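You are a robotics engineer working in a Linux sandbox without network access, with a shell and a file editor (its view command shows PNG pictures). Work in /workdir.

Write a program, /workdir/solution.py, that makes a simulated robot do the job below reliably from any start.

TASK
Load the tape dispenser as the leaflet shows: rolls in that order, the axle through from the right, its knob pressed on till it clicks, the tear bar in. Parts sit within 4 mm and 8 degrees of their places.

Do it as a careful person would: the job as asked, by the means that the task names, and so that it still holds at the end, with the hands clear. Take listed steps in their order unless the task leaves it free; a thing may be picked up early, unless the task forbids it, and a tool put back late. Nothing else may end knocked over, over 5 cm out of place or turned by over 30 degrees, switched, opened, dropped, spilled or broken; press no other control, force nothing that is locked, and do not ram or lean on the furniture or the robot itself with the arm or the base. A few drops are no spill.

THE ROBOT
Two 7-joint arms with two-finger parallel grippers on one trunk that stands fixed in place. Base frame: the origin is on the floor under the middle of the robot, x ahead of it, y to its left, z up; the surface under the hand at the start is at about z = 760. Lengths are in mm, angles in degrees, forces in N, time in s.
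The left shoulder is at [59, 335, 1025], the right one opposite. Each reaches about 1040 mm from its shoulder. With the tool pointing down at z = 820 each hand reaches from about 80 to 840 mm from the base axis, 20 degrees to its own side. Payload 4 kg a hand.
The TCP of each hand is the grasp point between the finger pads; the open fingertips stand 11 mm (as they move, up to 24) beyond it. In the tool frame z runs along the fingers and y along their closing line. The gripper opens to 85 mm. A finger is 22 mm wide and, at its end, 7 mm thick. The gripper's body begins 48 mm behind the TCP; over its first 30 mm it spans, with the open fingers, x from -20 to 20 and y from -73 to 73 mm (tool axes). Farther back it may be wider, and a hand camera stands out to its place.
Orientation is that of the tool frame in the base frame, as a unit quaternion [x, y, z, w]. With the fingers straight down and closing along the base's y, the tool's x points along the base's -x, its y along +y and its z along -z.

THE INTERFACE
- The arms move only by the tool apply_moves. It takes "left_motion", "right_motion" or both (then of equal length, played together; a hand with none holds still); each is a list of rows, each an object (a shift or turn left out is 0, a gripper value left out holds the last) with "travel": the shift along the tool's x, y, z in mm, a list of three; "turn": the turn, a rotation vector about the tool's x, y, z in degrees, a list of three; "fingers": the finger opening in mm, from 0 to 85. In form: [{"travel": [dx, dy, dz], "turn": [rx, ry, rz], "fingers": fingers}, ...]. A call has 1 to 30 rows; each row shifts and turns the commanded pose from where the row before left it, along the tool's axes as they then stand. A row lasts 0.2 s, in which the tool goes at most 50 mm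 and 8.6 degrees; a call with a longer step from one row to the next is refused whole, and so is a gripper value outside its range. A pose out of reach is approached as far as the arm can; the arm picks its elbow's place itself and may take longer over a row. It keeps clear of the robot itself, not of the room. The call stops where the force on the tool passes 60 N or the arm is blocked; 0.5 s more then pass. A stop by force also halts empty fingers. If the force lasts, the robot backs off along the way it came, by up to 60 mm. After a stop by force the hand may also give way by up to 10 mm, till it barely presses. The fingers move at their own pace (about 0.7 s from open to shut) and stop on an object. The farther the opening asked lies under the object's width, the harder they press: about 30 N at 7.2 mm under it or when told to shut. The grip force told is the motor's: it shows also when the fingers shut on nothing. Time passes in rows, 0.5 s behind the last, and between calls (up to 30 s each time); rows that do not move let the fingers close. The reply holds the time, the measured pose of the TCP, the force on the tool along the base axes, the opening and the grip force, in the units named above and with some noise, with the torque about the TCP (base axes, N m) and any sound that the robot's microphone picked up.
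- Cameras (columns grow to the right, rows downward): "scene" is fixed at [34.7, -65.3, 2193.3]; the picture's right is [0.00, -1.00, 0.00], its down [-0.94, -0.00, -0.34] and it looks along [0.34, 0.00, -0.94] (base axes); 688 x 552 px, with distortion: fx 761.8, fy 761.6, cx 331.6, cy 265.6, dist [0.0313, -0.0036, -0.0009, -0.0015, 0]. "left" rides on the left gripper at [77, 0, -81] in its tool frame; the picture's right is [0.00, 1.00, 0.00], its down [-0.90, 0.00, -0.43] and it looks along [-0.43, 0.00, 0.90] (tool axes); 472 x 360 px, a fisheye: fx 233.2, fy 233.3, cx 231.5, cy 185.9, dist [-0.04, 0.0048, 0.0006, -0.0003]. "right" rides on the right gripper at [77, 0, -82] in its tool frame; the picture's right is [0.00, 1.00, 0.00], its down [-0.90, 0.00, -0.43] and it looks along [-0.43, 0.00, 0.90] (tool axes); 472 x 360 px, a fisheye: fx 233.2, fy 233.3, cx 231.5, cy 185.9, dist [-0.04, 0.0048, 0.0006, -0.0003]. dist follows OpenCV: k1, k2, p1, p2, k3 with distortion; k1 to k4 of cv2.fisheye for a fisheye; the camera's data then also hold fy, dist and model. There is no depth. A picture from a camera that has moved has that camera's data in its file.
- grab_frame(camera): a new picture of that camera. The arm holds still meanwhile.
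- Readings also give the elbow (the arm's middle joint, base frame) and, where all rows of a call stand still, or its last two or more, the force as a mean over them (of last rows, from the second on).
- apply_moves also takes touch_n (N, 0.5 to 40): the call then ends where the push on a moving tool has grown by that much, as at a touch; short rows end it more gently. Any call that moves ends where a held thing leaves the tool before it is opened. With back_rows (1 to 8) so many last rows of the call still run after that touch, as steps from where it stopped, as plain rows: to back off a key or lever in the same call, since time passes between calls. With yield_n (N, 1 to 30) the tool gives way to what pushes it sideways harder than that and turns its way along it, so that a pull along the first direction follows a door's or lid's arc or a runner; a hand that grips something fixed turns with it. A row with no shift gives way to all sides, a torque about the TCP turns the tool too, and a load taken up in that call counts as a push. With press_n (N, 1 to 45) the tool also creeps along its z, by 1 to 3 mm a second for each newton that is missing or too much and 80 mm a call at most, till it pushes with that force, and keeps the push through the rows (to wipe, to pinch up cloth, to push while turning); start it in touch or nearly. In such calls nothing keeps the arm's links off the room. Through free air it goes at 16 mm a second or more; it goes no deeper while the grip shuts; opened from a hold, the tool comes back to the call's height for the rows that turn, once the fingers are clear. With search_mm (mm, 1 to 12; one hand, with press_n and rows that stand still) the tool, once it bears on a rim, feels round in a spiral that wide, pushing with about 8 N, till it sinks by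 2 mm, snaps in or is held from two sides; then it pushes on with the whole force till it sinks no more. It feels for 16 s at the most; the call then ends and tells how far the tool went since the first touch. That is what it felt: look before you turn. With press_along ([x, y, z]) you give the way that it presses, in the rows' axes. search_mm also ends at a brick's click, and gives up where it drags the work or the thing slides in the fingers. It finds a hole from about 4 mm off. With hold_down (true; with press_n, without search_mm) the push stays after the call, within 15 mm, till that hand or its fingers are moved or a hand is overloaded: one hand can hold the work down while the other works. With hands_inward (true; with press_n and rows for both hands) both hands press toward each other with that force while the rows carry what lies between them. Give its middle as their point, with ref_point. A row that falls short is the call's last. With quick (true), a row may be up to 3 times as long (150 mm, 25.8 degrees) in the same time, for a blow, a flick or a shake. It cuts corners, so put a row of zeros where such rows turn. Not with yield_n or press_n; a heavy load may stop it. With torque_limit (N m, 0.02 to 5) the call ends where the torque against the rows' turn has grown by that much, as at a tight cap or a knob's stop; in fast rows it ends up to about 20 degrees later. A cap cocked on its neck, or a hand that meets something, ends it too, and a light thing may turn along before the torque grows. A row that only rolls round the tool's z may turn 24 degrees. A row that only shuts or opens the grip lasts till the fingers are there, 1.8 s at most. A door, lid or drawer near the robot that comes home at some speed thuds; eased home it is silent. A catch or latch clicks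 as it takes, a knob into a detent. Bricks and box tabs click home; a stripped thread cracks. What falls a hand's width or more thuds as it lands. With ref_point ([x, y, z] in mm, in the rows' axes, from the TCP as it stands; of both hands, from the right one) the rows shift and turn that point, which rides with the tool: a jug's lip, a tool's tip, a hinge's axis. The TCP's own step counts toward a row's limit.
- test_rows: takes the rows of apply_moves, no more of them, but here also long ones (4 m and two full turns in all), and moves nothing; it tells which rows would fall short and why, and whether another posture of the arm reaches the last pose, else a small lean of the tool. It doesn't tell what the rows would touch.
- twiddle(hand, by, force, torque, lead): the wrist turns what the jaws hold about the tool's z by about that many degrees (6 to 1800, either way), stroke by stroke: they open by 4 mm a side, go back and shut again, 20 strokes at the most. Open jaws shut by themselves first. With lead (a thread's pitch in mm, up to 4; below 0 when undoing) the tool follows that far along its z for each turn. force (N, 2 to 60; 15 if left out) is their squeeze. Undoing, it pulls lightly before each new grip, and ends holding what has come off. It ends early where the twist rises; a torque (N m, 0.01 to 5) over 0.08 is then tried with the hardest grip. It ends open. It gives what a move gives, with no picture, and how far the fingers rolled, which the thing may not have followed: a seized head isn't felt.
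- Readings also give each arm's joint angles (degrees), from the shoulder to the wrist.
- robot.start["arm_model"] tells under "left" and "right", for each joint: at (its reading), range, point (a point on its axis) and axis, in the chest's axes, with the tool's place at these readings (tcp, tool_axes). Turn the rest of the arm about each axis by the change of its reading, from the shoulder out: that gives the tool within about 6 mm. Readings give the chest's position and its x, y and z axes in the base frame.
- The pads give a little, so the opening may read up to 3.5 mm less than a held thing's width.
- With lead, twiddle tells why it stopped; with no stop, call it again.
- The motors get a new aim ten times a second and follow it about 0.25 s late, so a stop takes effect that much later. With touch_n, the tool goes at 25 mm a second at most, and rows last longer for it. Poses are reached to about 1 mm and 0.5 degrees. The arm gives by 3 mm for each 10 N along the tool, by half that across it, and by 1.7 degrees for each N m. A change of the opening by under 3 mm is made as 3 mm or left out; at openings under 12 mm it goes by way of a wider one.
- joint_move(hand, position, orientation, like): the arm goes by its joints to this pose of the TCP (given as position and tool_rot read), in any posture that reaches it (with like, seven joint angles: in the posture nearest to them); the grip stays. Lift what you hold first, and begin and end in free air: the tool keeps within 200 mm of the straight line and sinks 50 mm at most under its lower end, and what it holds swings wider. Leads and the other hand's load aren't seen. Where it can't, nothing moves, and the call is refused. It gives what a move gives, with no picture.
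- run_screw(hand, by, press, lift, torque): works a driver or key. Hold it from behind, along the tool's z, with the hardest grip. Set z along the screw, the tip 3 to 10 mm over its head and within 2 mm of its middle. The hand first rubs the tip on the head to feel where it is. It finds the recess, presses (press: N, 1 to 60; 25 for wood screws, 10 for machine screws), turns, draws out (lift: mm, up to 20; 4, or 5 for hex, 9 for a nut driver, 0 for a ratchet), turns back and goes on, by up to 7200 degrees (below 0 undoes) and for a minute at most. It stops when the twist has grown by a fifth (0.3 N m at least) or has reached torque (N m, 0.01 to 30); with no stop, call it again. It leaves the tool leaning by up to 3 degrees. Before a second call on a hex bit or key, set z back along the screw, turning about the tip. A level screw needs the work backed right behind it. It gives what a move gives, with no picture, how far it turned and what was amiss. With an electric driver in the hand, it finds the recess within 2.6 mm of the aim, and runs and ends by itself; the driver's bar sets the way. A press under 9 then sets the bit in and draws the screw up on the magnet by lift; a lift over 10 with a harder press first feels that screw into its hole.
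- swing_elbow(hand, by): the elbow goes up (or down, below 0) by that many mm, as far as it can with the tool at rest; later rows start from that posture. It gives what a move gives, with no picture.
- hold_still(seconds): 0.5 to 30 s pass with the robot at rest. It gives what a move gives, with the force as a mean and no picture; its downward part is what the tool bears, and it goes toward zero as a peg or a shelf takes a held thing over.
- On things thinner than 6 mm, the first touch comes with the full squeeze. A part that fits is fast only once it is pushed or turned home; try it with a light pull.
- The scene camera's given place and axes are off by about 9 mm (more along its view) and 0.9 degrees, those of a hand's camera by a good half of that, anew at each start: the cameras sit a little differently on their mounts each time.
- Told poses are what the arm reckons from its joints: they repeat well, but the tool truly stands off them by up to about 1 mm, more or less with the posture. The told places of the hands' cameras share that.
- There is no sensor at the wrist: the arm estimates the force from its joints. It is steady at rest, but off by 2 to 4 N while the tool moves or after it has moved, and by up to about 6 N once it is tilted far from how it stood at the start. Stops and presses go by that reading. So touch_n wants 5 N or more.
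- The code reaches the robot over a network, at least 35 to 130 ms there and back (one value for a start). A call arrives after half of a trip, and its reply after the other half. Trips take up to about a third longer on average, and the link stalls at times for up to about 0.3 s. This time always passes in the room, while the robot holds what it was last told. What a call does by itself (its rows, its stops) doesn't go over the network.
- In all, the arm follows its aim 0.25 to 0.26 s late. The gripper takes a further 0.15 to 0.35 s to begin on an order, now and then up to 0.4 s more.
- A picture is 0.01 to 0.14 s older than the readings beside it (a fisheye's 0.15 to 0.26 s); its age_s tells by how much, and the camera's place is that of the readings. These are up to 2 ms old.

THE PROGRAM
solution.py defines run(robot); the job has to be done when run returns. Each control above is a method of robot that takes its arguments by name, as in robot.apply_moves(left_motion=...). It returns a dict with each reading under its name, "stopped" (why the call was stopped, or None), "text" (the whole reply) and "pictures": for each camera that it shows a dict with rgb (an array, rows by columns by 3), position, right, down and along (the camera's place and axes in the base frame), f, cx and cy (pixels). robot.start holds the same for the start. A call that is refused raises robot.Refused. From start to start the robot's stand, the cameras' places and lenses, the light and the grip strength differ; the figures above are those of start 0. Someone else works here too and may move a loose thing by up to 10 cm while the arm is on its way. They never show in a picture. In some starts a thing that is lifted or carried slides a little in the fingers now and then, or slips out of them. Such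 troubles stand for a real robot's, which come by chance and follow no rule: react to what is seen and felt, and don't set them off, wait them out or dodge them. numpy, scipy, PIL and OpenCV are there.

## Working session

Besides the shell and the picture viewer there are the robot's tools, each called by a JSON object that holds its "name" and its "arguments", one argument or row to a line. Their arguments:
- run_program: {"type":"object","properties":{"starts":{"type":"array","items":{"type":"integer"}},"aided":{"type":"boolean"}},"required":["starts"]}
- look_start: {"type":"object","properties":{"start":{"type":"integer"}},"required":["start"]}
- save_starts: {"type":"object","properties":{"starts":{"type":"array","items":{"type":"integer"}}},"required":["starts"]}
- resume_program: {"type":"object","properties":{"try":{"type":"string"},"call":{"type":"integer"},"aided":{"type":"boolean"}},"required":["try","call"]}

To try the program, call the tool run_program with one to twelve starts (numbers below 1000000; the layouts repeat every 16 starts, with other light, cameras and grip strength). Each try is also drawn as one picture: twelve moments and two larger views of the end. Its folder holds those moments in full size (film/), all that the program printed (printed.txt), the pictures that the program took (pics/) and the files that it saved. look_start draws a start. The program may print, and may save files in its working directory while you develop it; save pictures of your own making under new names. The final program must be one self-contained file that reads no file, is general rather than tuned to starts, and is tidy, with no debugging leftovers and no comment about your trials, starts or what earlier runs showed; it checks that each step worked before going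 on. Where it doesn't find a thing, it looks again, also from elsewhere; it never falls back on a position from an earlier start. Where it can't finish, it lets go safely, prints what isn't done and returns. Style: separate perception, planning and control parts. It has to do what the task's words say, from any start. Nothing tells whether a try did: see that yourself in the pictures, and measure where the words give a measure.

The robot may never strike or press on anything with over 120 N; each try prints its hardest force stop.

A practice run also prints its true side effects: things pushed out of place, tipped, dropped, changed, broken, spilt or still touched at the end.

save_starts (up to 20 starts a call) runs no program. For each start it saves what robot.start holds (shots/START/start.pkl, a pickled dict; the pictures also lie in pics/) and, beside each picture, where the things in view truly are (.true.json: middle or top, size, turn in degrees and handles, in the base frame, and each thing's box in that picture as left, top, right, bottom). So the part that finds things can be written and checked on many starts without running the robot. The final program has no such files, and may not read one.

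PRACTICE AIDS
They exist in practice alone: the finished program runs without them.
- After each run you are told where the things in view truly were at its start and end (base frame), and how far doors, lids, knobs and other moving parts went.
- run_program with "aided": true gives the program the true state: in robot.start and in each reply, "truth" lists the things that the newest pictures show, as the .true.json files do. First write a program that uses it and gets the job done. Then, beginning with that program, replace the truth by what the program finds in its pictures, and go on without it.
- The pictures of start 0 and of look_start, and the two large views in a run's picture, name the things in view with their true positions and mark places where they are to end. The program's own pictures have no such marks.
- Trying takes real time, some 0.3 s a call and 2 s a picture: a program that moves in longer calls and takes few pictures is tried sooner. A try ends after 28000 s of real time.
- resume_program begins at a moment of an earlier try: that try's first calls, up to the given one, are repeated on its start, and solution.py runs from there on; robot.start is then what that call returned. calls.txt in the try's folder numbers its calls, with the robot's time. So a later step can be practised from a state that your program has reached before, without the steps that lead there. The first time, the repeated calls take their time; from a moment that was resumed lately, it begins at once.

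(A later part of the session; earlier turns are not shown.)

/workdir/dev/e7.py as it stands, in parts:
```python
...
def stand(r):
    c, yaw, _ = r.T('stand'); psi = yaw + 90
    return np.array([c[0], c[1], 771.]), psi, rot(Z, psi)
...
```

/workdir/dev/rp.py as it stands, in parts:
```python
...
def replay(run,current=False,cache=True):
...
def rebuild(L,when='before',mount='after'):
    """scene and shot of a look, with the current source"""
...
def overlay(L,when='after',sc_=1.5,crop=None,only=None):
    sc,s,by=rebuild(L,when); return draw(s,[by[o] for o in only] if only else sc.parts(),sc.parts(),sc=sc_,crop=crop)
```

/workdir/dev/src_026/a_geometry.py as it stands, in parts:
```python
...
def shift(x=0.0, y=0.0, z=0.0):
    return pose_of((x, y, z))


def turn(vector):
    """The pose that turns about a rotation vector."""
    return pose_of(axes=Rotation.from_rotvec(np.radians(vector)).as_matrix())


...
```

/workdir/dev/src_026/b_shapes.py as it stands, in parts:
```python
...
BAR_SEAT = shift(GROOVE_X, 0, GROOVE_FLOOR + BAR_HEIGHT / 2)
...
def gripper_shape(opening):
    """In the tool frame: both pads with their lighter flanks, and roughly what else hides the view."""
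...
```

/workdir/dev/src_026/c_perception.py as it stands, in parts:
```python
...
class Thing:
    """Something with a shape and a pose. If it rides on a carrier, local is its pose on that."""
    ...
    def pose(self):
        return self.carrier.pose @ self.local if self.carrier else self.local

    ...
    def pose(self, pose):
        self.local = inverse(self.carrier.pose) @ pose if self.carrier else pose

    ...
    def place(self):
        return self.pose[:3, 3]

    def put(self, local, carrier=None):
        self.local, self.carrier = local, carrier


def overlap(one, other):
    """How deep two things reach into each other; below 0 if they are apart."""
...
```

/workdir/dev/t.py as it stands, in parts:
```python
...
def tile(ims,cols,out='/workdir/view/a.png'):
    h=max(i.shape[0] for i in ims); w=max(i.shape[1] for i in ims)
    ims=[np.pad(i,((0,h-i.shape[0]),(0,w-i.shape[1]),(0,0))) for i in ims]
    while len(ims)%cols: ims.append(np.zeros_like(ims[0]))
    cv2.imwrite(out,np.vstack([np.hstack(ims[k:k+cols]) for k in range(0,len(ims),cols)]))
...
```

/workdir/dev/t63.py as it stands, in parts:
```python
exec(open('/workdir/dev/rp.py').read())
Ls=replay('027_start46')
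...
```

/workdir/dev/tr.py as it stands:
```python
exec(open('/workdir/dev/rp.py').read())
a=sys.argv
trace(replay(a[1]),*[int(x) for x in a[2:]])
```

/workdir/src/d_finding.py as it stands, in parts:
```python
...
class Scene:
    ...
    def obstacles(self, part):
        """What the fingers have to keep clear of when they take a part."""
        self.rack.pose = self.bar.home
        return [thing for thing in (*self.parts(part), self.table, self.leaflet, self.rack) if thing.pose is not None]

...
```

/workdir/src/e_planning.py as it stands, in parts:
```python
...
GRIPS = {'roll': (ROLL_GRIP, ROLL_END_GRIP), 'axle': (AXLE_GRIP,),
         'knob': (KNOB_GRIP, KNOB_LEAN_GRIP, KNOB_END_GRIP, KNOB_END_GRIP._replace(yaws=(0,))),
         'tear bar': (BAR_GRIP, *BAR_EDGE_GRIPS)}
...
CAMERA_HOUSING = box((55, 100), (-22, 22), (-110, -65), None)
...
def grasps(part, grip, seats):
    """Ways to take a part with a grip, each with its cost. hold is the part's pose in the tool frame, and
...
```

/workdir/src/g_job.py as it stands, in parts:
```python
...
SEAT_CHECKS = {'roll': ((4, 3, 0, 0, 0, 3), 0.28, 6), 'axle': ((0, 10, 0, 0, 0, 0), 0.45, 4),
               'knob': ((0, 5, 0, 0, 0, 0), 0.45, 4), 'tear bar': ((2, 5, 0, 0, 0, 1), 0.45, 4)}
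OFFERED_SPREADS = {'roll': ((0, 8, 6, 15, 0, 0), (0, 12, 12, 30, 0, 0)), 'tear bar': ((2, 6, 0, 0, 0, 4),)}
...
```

```bash
cd /workdir; for s in 49 42; do (timeout 550 python3 dev/tr.py 028_start$s > runs/028_start$s/trace.txt 2>&1 &) ; done; sleep 200; for s in 49 42; do echo == $s; grep -E "insert_bar" runs/028_start$s/trace.txt | sed -E 's/\| (roll|knob|axle)[^|]*//g; s/<pick<pick<fetch<insert_bar//; s/<pick<fetch<insert_bar//; s/tear bar/bar/g; s/stopped in row . \((left|right) hand\): the force on the tool changed//' | cut -c1-230 | grep -v "| $" | grep -vE "view_board.*bar 0\.[0-3][^|]*\| bar 0\.[0-3][^|]*$" | awk 'NR<=28'; done
```

```text
== 49
13 #34 88s l aim_at | bar 0.74 [-0.5, 1.4, 0.4] | #36 8  l:d[0.1, -0.2, -0.8] F[0, 0, 2] | "the bar: DROPPED at row 3"
14 #41 105s r view_board<recover | bar 0.74 [491, -64, 772] | bar 0.74 [491, -63, 772]
17 #47 119s r examine<recover | bar 0.70 [-0.3, -0.1, -0.2, -0.3, 5.3, 0.9] | bar 0.66 [-0.5, -0.3, -0.0, -0.4, 14.3, 1.0] | #49 5  r:d[-0.4, -0.5, 0.3] F[2, 0, 2] | #50 7  r:d[0.4, 1.8, 0.1] F[0, 3, 6] | "the bar: there is no roo
18 #53 130s r view_board<recover | bar 0.74 [491, -70, 771] | bar 0.74 [491, -70, 771]
21 #59 145s r examine<recover | bar 0.65 [-1.9, -0.3, 0.2, -0.2, -6.1, -0.6] | bar 0.00  | #61 5  r:d[0.5, 0.1, -0.4] F[1, 0, 2] | #62 7  r:d[0.7, 1.5, -2.2] F[3, 2, 5] | "the bar: there is no room to grip the bar"
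22 #65 157s r view_board<recover | bar 0.75 [485, -75, 771] | bar 0.61 [485, -73, 774]
25 #71 172s r examine<recover | bar 0.70 [-2.3, -0.3, 0.1, -0.2, 15.6, 0.1] | bar 0.58 [-3.5, -0.2, 0.7, -0.1, 37.9, 0.5] | #73 5  r:d[-0.0, -0.1, 0.2] F[2, 0, 2] | #74 7  r:d[0.9, 0.9, -2.2] F[3, 1, 5] | "the bar: there is no roo
26 #77 183s r view_board<recover | bar 0.71 [486, -82, 771] | bar 0.27 [488, -10, 774]
29 #83 197s r examine<recover | bar 0.62 [-2.7, 1.0, 0.0, -0.3, -7.3, -0.1] | bar 0.59 [-4.1, 1.2, 0.2, -0.4, -15.5, -0.3] | #85 5  r:d[0.0, -0.0, 0.3] F[2, -1, 2] | #86 7  r:d[1.2, 1.9, -2.6] F[2, 2, 6] | "the bar: there is no ro
30 #89 208s r view_board<recover | bar 0.71 [487, -88, 771] | bar 0.26 [489, -13, 775]
33 #95 222s r examine<recover | bar 0.54 [-4.9, 1.2, 0.8, -0.1, -19.0, 0.4] | bar 0.46 [-5.9, 1.1, 0.9, -0.1, -24.7, 0.5] | #97 5  r:d[0.2, -0.4, -0.2] F[1, 1, 3] | #98 7  r:d[-0.7, 0.3, -7.6] F[2, 1, 2] | "the bar: there is no ro
34 #101 233s r view_board<recover | bar 0.62 [487, -90, 774] | bar 0.28 [422, -46, 785]
35 #103 238s r view_board<recover | bar 0.72 [487, -88, 772] | bar 0.73 [487, -88, 772]
38 #109 253s r examine<recover | bar 0.57 [-1.1, 1.2, 0.4, -0.4, -2.8, -1.2] | bar 0.57 [-1.8, 1.6, 0.4, -0.5, -6.8, -1.4] | #111 5  r:d[0.2, -0.4, -0.3] F[2, -1, 1] | #112 7  r:d[1.2, 2.0, -0.6] F[2, 2, 6] | "the bar: there is no
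39 #115 264s r view_board<recover | bar 0.70 [488, -94, 770] | bar 0.70 [488, -94, 770]
42 #121 278s r examine<recover | bar 0.59 [-4.1, 1.7, -0.0, -0.1, -19.6, -0.1] | bar 0.54 [-6.0, 1.8, 0.5, -0.1, -24.3, 0.1]
43 #123 281s r aim_at | bar 0.00  | #125 8  r:d[-0.3, -0.4, -0.3] F[1, -1, 2] | "the bar: the fingers have missed the bar"
44 #129 293s r aim_at | bar 0.54 [2.4, -1.6, -3.0, -1.4, 1.0, 0.5] | #131 8  r:d[1.3, 0.3, 1.7] F[2, -2, 6] | "the bar: the fingers have missed the bar"
45 #136 309s l aim_at | bar 0.47 [1.5, 2.4, -2.9, -0.0, 3.5, 0.4] | "the bar: the bar is not where it was" | "Not done: the bar, the spare rolls"
== 42
13 #35 86s r aim_at | bar 0.76 [-1.5, -1.1, -0.1] | #37 8  r:d[-0.7, -0.1, -0.6] F[-1, 2, -1] | "the bar: DROPPED at row 2"
14 #41 98s r view_board<recover | bar 0.12 [672, -61, 821] | bar 0.42 [615, -93, 785]
15 #43 103s r view_board<recover | bar 0.11 [587, -101, 784] | bar 0.42 [614, -88, 786]
17 #48 120s l view_board<recover | bar 0.62 [622, -104, 776] | bar 0.29 [562, -82, 801]
18 #51 130s r view_board<recover | bar 0.41 [623, -10, 773] | bar 0.16 [624, -108, 779]
22 #61 160s r view_board<recover | bar 0.47 [677, -43, 813] | bar 0.22 [792, 196, 780]
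23 #63 166s r view_board<recover | bar 0.52 [677, -87, 811] | bar 0.11 [820, -5, 799]
25 #69 189s r view_board<recover | bar 0.69 [624, -68, 776] | bar 0.73 [624, -67, 777]
28 #75 202s r examine<recover | bar 0.34 [-1.6, 5.3, -1.6, 0.9, 36.2, 1.5] | bar 0.03 [-5.5, -5.6, -12.3, 0.7, -4.3, 0.8]
33 #87 233s r examine<recover | bar 0.67 [1.3, 3.8, 1.2, -0.2, 9.3, -0.3] | bar 0.67 [1.3, 3.8, 1.2, -0.2, 9.3, -0.4]
34 #89 236s r aim_at | bar 0.56 [-1.6, 3.2, -1.4, -0.2, 8.0, 0.2]
35 #91 237s r aim_at | bar 0.47 [-1.0, 1.1, -0.5, -0.2, 4.0, 0.4] | "the bar: the bar is not where it was"
36 #93 242s r view_board<recover | bar 0.13 [582, -105, 779] | bar 0.42 [615, -93, 787]
37 #95 247s r view_board<recover | bar 0.10 [587, -100, 780] | bar 0.42 [615, -88, 786]
38 #97 254s r view_board<recover | bar 0.25 [614, -69, 775] | bar 0.43 [631, -107, 774]
39 #100 264s l view_board<recover | bar 0.57 [623, -106, 774] | bar 0.35 [563, 290, 796]
42 #109 293s r view_board<recover | bar 0.85 [621, -100, 775] | bar 0.08 [819, -57, 787]
45 #115 307s r examine<recover | bar 0.70 [2.7, 0.4, 0.5, 0.2, 9.2, -0.4] | bar 0.70 [2.8, 0.4, 0.5, 0.3, 9.3, -0.4]
46 #117 312s r aim_at | bar 0.68 [-1.4, 1.2, -1.7, -0.0, 9.7, -0.3]
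47 #119 314s r aim_at | bar 0.62 [-1.1, 0.1, -0.8, 0.0, 4.3, -0.0] | #121 8  r:d[2.1, 0.3, 7.1] F[0, 4, -1] | "the bar: the fingers have missed the bar" | "the bar: there is no room to grip the bar"
48 #124 324s r view_board<recover | bar 0.38 [622, -7, 772] | bar 0.41 [630, -104, 773]
49 #126 329s r view_board<recover | bar 0.35 [684, -57, 826] | bar 0.42 [614, -88, 784]
50 #128 336s r view_board<recover | bar 0.24 [613, -72, 774] | bar 0.40 [629, -123, 785]
51 #131 346s l view_board<recover | bar 0.64 [623, -104, 775] | bar 0.29 [624, -9, 772]
54 #140 375s r view_board<recover | bar 0.88 [621, -100, 775] | bar 0.13 [778, -352, 778]
57 #146 389s r examine<recover | bar 0.67 [3.1, -0.2, 0.8, -0.1, 11.0, -0.3] | bar 0.67 [3.2, -0.4, 0.8, -0.1, 11.1, -0.4] | #149 right  
58 #151 398s r aim_at | bar 0.55 [-1.4, 2.8, -1.3, -0.1, 7.8, 0.4]
59 #153 400s r aim_at | bar 0.57 [-1.0, 1.0, -0.6, -0.1, 3.0, 0.4] | #155 8  r:d[1.6, -0.1, 4.6] F[2, 0, 4] | "the bar: the fingers have missed the bar"
```

```bash
cd /workdir; sed -n '/^def stand_shape/,/^def roll_shape/p' src/b_shapes.py; sed -n '/^class Prism/,/def outline/p' src/b_shapes.py; cat > dev/t65.py <<'E'
exec(open('/workdir/dev/rp.py').read())
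ims=[]
for run,idx in (('028_start49',(16,17,44)),('028_start42',(44,45,47))):
    Ls=replay(run)
    for i in idx: ims.append(overlay(Ls[i],'before',1.2))
tile(ims,3)
Ls=replay('028_start49'); sc,s,by=rebuild(Ls[17],'before'); bar=sc.bar
bar.home=[p['pose'] for p in Ls[12]['after']['parts'] if p['name']=='tear bar'][0]
print(sc.stand.place,bar.place)
bar.put(shift(491,-64,773.5)@turn(90*Y))
for g in GRIPS['tear bar'][1:5]:
    for c,gr in sorted(grasps(bar,g,[sc.stand.pose@BAR_SEAT]),key=first)[:2]:
        G=Thing('g',gripper_shape(g.opening)+[CAMERA_HOUSING],bar.pose@gr.approach)
        print(g.offset,round(c),gr.hand,G.place.round(),{o.name:round(overlap(G,o),1) for o in sc.obstacles(bar) if overlap(G,o)>-3})
E
timeout 300 python3 dev/t65.py
```

```text
def stand_shape():
    """Its origin lies under its middle, on the board; the groove is on the side of -x."""
    shape = [box((-42.8, 42.8), (-STAND_END, STAND_END), (1.3, 13.1), DARK_WOOD)]
    front = [(-42.8, 13), (-42.8, 44), (-40.2, GROOVE_TOP), (-30, GROOVE_TOP), (-30, 13)]
    back = [(-30, 13), (-30, GROOVE_TOP), (-7.5, WALL_TOP), (28.5, WALL_TOP), (37.5, 46.5), (37.5, 13)]
    for low in (-STAND_END, STAND_END - WALL_THICKNESS):
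        shape += [Prism(profile, 1, low, low + WALL_THICKNESS, DARK_WOOD) for profile in (front, back)]
    for y in (np.arange(SLOT_COUNT + 1) - SLOT_COUNT / 2) * SLOT_PITCH:
        shape.append(box((-2.7, 29.5), (y - 1.4, y + 1.4), (24, 24.01), LIGHT_WOOD))
    return shape


def roll_shape(tape, core):
class Prism:
    """A convex polygon drawn out along one axis.

    Its tint weighs the step in log red, green and blue across its outline, from outside to
    inside, so that a clear edge of this material gives 1 or more.
    """
    SPACING = 3.0

    def __init__(self, polygon, axis, low, high, tint):
        self.tint = tint
        along = np.eye(3)[axis]
        corners = np.insert(np.array(polygon, float), axis, 0.0, axis=1)
        following = np.roll(corners, -1, axis=0)
        sides = unit(np.cross(following - corners, along))
        sides *= np.sign(sides[0] @ (corners[0] - corners.mean(0)))
        self.faces = np.vstack([sides, -along, along])
        self.depths = np.r_[np.sum(sides * corners, axis=1), -low, high]

        count = len(corners)
        edges = [(corners[i] + level * along, following[i] + level * along, i, cap)
                 for level, cap in ((low, count), (high, count + 1)) for i in range(count)]
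        self.flat = high - low < 1
        if not self.flat:
            edges += [(corners[i] + low * along, corners[i] + high * along, i, (i - 1) % count)
                      for i in range(count)]
        points, tangents, between = [], [], []
        for start, end, one, other in edges:
            pieces = max(3 if self.flat and count == 4 else 1, round(norm(end - start) / self.SPACING))
            points += [start + (end - start) * (k + 0.5) / pieces for k in range(pieces)]
            tangents += [end - start] * pieces
            between += [(one, other)] * pieces
        self.points, self.between = np.array(points), np.array(between)
        self.tangents = unit(np.array(tangents))

    def outline(self, eye):
[556.67 -59.62 771.76] [490.64 -63.35 771.56]
-55 111 left [ 491. -119.  796.] {'stand': np.float64(5.8), 'table': np.float64(-0.9), 'rack': np.float64(-0.8)}
-55 111 right [ 491. -119.  796.] {'stand': np.float64(5.8), 'table': np.float64(-0.9), 'rack': np.float64(-0.8)}
55 111 left [491.  -9. 796.] {'stand': np.float64(5.8), 'table': np.float64(-0.9)}
55 111 right [491.  -9. 796.] {'stand': np.float64(5.8), 'table': np.float64(-0.9)}
-78 116 left [ 491. -142.  796.] {'stand': np.float64(9.3), 'table': np.float64(-0.9), 'rack': np.float64(-0.9)}
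-78 116 right [ 491. -142.  796.] {'stand': np.float64(9.3), 'table': np.float64(-0.9), 'rack': np.float64(-0.9)}
78 116 left [491.  14. 796.] {'stand': np.float64(9.2), 'table': np.float64(-0.9)}
78 116 right [491.  14. 796.] {'stand': np.float64(9.2), 'table': np.float64(-0.9)}
```

View /workdir/view/a.png

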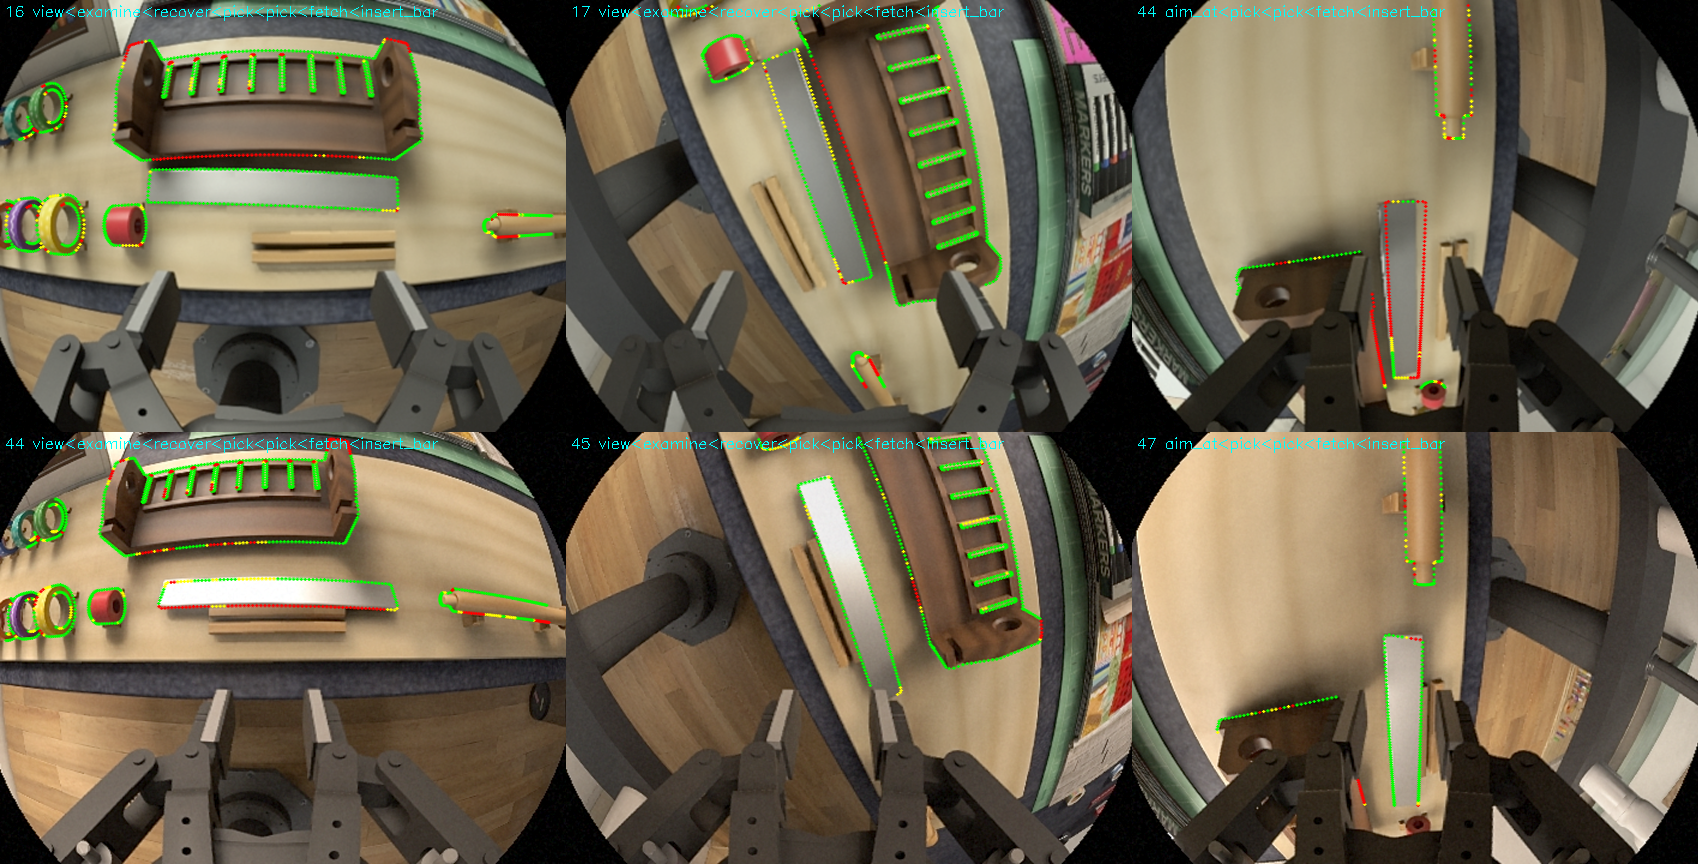

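```bash
cd /workdir && ls && wc -l src/*.py && cat src/e_planning.py
```

```text
build.sh
dev
pics
runs
shots
solution.py
src
start0
view
   69 src/a_geometry.py
  197 src/b_shapes.py
  232 src/c_perception.py
  527 src/d_finding.py
  252 src/e_planning.py
  200 src/f_control.py
  546 src/g_job.py
 2023 total


# ----------------------------------------------------------------------------------------------
# Planning: grips and tool poses
# ----------------------------------------------------------------------------------------------

SIDES = {'left': 1, 'right': -1}
OTHER = {'left': 'right', 'right': 'left'}
DOWN = turn(180 * Y)
WRIST_TO_TCP, EASY_REACH, FULL_REACH, STRETCH = 309.5, 700.0, 720.0, 35.0
PARKING_AHEAD, PARKING_ASIDE, PARKING_ROOM = 420.0, 540.0, 320.0
CLEAR_HEIGHT = SURFACE + 130
SIGHT = carry(turn(-15 * Y), Z)

# The fingers close along a part's x, or along its z if they come from its flank. The TCP stays depth
# short of the part's origin, and offset along its y. The tool may spin about the part's y, by another
# angle at each end of the way, and lean about its x. The steep leans serve for a part that has fallen
# over, and call for a new grip. Widths: of the part, and the openings to come with, to hold and to let go.
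Grip = namedtuple('Grip', 'hands yaws depth offset spin lean steep width opening squeeze release flank', defaults=[0])
ROLL_GRIP = Grip(('left', 'right'), (90, 270), 16, 0, 24, 15, (30, 45, 60, 75, 90, 105), ROLL_DIAMETER, 60, 38, 54)
AXLE_GRIP = Grip(('right',), (270,), 14, -2, 30, 0, (), HEAD_DIAMETER, 48, 0, 44)
KNOB_GRIP = Grip(('left',), (270,), 18, 2, 40, 0, (), KNOB_DIAMETER, 44, 0, 44)
BAR_GRIP = Grip(('left', 'right'), (270, 90), 24, 0, 0, 20, (), BAR_THICKNESS, 24, 0, 16)
HEAD_GRIP = AXLE_GRIP._replace(offset=-3.5)
STOP_GRIP = KNOB_GRIP._replace(depth=14, opening=36)
KNOB_LEAN_GRIP = KNOB_GRIP._replace(hands=(), depth=19, offset=0, steep=(25, 45))

# Where there is no room beside a part, it is taken by its ends, and put back to be gripped anew.
# A tear bar that lies flat or leans is taken by its edges, and handed over.
ROLL_END_GRIP = Grip((), (180, 0), 18, 0, 24, 0, (), ROLL_WIDTH, 29, 8, 25)
KNOB_END_GRIP = Grip((), (180,), 18, 0, 40, 0, (), KNOB_LENGTH, 36, 0, 32)
BAR_EDGE_GRIPS = [Grip((), (270, 90), depth, offset, 0, 0, (), BAR_HEIGHT, 33, 0, 36, flank)
                  for flank, depth in ((90, 22.3), (67, 18), (113, 18)) for offset in (-55, 55, -78, 78)]
GRIPS = {'roll': (ROLL_GRIP, ROLL_END_GRIP), 'axle': (AXLE_GRIP,),
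         'knob': (KNOB_GRIP, KNOB_LEAN_GRIP, KNOB_END_GRIP, KNOB_END_GRIP._replace(yaws=(0,))),
         'tear bar': (BAR_GRIP, *BAR_EDGE_GRIPS)}
Grasp = namedtuple('Grasp', 'hand grip hold approach')
DETOUR, MAX_TILT = 100.0, 50.0
CAMERA_HOUSING = box((55, 100), (-22, 22), (-110, -65), None)


def shoulder(hand):
    return np.array([59.0, 335.0 * SIDES[hand], 1025.0])


def bearing(hand, tool):
    x, y, _ = tool[:3, 3] - shoulder(hand)
    return np.degrees(np.arctan2(y, x))


def parking_place(side):
    return np.array([PARKING_AHEAD, PARKING_ASIDE * side, SURFACE + 240])


def overreach(hand, tool):
    """How far the wrist would be beyond easy reach, there or a little higher, or too near the parked hand."""
    wrist = carry(tool, -WRIST_TO_TCP * Z) - shoulder(hand)
    room = norm((tool[:3, 3] - parking_place(-SIDES[hand]))[:2])
    return max(norm(wrist) - EASY_REACH, norm(wrist + 70 * Z) - EASY_REACH, PARKING_ROOM - room, 0)


def coordinates(hand, tool):
    """A tool pose as position, tilt from straight down, and a yaw within the wrist's range."""
    axis = np.cross(tool[:3, 2], Z)
    tilt = unit(axis) * np.degrees(np.arctan2(norm(axis), -tool[2, 2]))
    yaw = heading(turn(-tilt) @ tool @ DOWN)
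    return np.r_[tool[:3, 3], tilt, bearing(hand, tool) + (yaw - bearing(hand, tool)) % 360]


def tool_pose(values):
    return shift(*values[:3]) @ turn(values[3:6]) @ turn(values[6] * Z) @ DOWN


def straightened(hand, tool):
    """A tool pose with its tilt taken out."""
    return tool_pose(coordinates(hand, tool) * (1, 1, 1, 0, 0, 0, 1))


def straight_way(hand, start, end, step):
    """Tool poses from start to end, each at most a row apart; a long turn begins with quick rolls."""
    start, end = coordinates(hand, start), coordinates(hand, end)
    rows = max(norm(end[:3] - start[:3]) / step, norm(end[3:6] - start[3:6]) / 6, 1)
    way = []
    while abs(end[6] - start[6]) > 5 * rows + 22:
        start[6] += 22 * np.sign(end[6] - start[6])
        way.append(tool_pose(start))
    rows = int(np.ceil(max(rows, (norm(end[3:6] - start[3:6]) + abs(end[6] - start[6])) / 8.2)))
    return way + [tool_pose(start + (end - start) * k / rows) for k in range(1, rows + 1)]


def raised(hand, tool, height):
    """A tool pose lifted to at least that height, and drawn toward the shoulder as far as reach needs."""
    tool = shift(z=max(height - tool[2, 3], 0)) @ tool
    wrist = carry(tool, -WRIST_TO_TCP * Z) - shoulder(hand)
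    excess = norm(wrist[:2]) - np.sqrt(max(FULL_REACH ** 2 - wrist[2] ** 2, 0))
    return shift(*-max(excess, 0) * unit(wrist[:2])) @ tool


def mid_posture(hand, tool):
    """Joint angles, far from their limits, that bring the tool about there."""
    towards, side = bearing(hand, tool), SIDES[hand]
    return [-side * towards, 40, 0, 70, 0, 70, side * (180 + towards - coordinates(hand, tool)[6])]


def elbow_droop(hand, tool, elbow):
    """How far the elbow has swung from its highest place, about the line from the shoulder to the wrist."""
    line = carry(tool, -WRIST_TO_TCP * Z) - shoulder(hand)
    return np.degrees(np.arccos(np.clip(unit(np.cross(line, Z)) @ unit(np.cross(line, elbow - shoulder(hand))), -1, 1)))


def parking_pose(hand, yaw):
    return tool_pose(np.r_[parking_place(SIDES[hand]), 0, 0, 0, yaw])


def view_pose(hand, mount, target, distance, yaw, tilt=0):
    """A tool pose that shows the target from so far, tipped ahead by tilt and outward as reach needs."""
    outward = unit(np.cross(target - shoulder(hand), Z))
    poses = [shift(*target) @ turn(more * outward) @ turn(-tilt * Y) @ turn(yaw * Z) @ DOWN
             @ shift(*(-distance * SIGHT - mount.place)) for more in range(0, 55, 3)]
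    return min(poses, key=lambda pose: overreach(hand, pose))


def hold_pose(grip, lean):
    """The pose of a part in the tool frame when it is gripped."""
    tool = turn(lean * X) @ turn(grip.yaws[0] * Z) @ DOWN @ shift(z=-grip.depth)
    return inverse(shift(y=grip.offset) @ turn(grip.flank * Y) @ tool)


def spin_for(hand, grip, pose, hold):
    """The least spin that lets a hand hold a part at a pose; and its cost, which grows fast beyond reach."""
    outward = -1 if pose[:3, 0] @ (pose[:3, 3] - shoulder(hand)) > 0 else 1
    cost, spin = min((spin + 2 * overreach(hand, pose @ turn(outward * spin * Y) @ inverse(hold)), spin)
                     for spin in range(0, grip.spin + 1, 2))
    return turn(outward * spin * Y), cost


def tool_for(hand, grip, pose, hold):
    """The tool pose that has a part at a pose."""
    return pose @ spin_for(hand, grip, pose, hold)[0] @ inverse(hold)


def tilt_of(tool):
    return np.degrees(np.arccos(np.clip(-tool[2, 2], -1, 1)))


def route(hand, part, grip, hold, seats):
    """How a part that is held so gets to its seats: the cost, and 'carry', 'hand over' or 'put back'."""
    def carrying(hand, grip, hold):
        return max(spin_for(hand, grip, seat, hold)[1] for seat in seats)

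    lean, usual = np.degrees(np.arcsin(min(abs(hold[2, 1]), 1))), GRIPS[part.name][0]
    if lean > MAX_TILT + 5 or grip.flank:
        return DETOUR + 0.2 * abs(grip.offset) + carrying(OTHER[hand], usual, hold_pose(usual, 0)), 'hand over'
    routes = [(DETOUR + lean + spin_for(hand, grip, part.home, hold)[1], 'put back')]
    if hand in grip.hands and lean < grip.lean + 18:
        routes.append((0.5 * lean + carrying(hand, grip, hold), 'carry'))
    return min(routes)


def resting_place(hand, part, grip, board, others):
    """Where to put a held part down: at its home or, if that is out of reach, at a free place on the board."""
    lane = [board @ shift(0, y, part.height) for y in range(-350, 351, 25)]
    free = [pose for pose in lane if all(overlap(Thing('part', part.shape, pose), other) < -12 for other in others)]
    places = [part.home, *sorted(free, key=lambda pose: norm(pose[:3, 3] - part.home[:3, 3]))]
    return min(places, key=lambda pose: max(overreach(hand, tool_for(hand, grip, pose, part.local)), STRETCH))


def effort(hand, tool, liked_yaw):
    """The cost of a tool pose: for tilt, reach and the wrist's turn."""
    yaw = coordinates(hand, tool)[6]
    near_stop = abs(yaw - bearing(hand, tool) - 180) > 160
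    return tilt_of(tool) + 2 * overreach(hand, tool) + 0.03 * abs(yaw - liked_yaw) + 2 * DETOUR * near_stop


def grasps(part, grip, seats):
    """Ways to take a part with a grip, each with its cost. hold is the part's pose in the tool frame, and
    approach the tool's in the part's frame; they differ by a turn that leaves the part as it is."""
    symmetries = [turn((yaw - grip.yaws[0]) * Z) @ turn(spin * Y)
                  for yaw in grip.yaws for spin in range(0, 360, 4 if grip.spin else 180)]
    leans = [*range(-grip.lean, grip.lean + 1, 5), *grip.steep, *np.negative(grip.steep)]
    for hand, lean in itertools.product(SIDES, leans):
        hold = hold_pose(grip, lean)
        onward = route(hand, part, grip, hold, seats)[0]
        for approach in symmetries @ inverse(hold):
            tool = part.pose @ approach
            if tilt_of(tool) < MAX_TILT and overreach(hand, tool) < STRETCH:
                yield onward + effort(hand, tool, grip.yaws[0]), Grasp(hand, grip, hold, approach)


def choose_grasp(part, seats, obstacles, favourite, failed):
    """The best grasp that leaves the gripper some room and is unlike those that have failed; or None."""
    grippers = {grip: Thing('gripper', gripper_shape(grip.opening) + [CAMERA_HOUSING]) for grip in GRIPS[part.name]}
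    least, choice = (4 + len(failed)) * DETOUR, None
    for cost, grasp in sorted((way for grip in grippers for way in grasps(part, grip, seats)), key=first):
        cost += 12 * (grasp.hand != favourite)
        cost += sum(40 * (other.grip == grasp.grip) + 10 * (other.hand == grasp.hand)
                    + 30 * (abs(other.approach[:3, 1] @ grasp.approach[:3, 1]) > 0.9) for other in failed)
        if cost < least:
            gripper = grippers[grasp.grip]
            gripper.pose = part.pose @ grasp.approach
            depth = max(overlap(gripper, obstacle) for obstacle in obstacles)
            cost += 20 * max(depth + 2, 0)
            if depth < 3 + len(failed) and cost < least:
                least, choice = cost, grasp
    return choice


def choose_drag(part, obstacles):
    """The level shift that gives a part most room, without driving it into anything on the way."""
    def depth(offset):
        moved = Thing(part.name, part.shape, shift(*offset) @ part.pose)
        return max(overlap(moved, obstacle) for obstacle in obstacles)

    at_first, options = depth(np.zeros(3)), [(np.inf, np.zeros(3))]
    for angle in range(0, 360, 45):
        for offset in np.outer(range(8, 60, 8), carry(turn(angle * Z), X)):
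            there = depth(offset)
            if there > at_first + 1:
                break
            options.append((max(there, -25) + 0.1 * norm(offset), offset))
    return min(options, key=first)[1]


def pressing_pose(hand, part, obstacles):
    """The tool pose with the shut fingertips on a part's top that is best clear of the obstacles."""
    points = carry(part.pose, part.shape[0].points)
    top = points[points[:, 2] > points[:, 2].max() - 3].mean(0)
    tools = [upright(top, yaw) @ DOWN @ shift(z=-fingertip(0)) for yaw in range(90, 271, 30)]
    shape = gripper_shape(0) + [CAMERA_HOUSING]

    def cost(tool):
        depth = max(overlap(Thing('gripper', shape, tool), obstacle) for obstacle in obstacles)
        return effort(hand, tool, 180) + 20 * max(depth + 4, 0)

    return min(tools, key=cost)


def meeting_pose(taker, grip, board):
    """Where a part changes hands: over the board, with each hand coming from its own side.

    The fingers of the two hands cross on a roll, and are side by side on the tear bar.
    """
    side = SIDES[taker]
    yaw = 90 * (side + 1) if grip is ROLL_GRIP else -90
    return shift(board[0, 3], 0, SURFACE + 160) @ turn(-45 * side * X) @ turn(yaw * Z)


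def offering_pose(giver, grip, meeting, hold):
    """The tool pose that has a part there, ready to be taken with the grip."""
    spins = (90, -90) if grip is ROLL_GRIP else (0, 180)
    tools = [meeting @ turn(flip * Z) @ turn(spin * Y) @ inverse(hold) for flip in (0, 180) for spin in spins]
    return min(tools, key=lambda tool: effort(giver, tool, 180))
```

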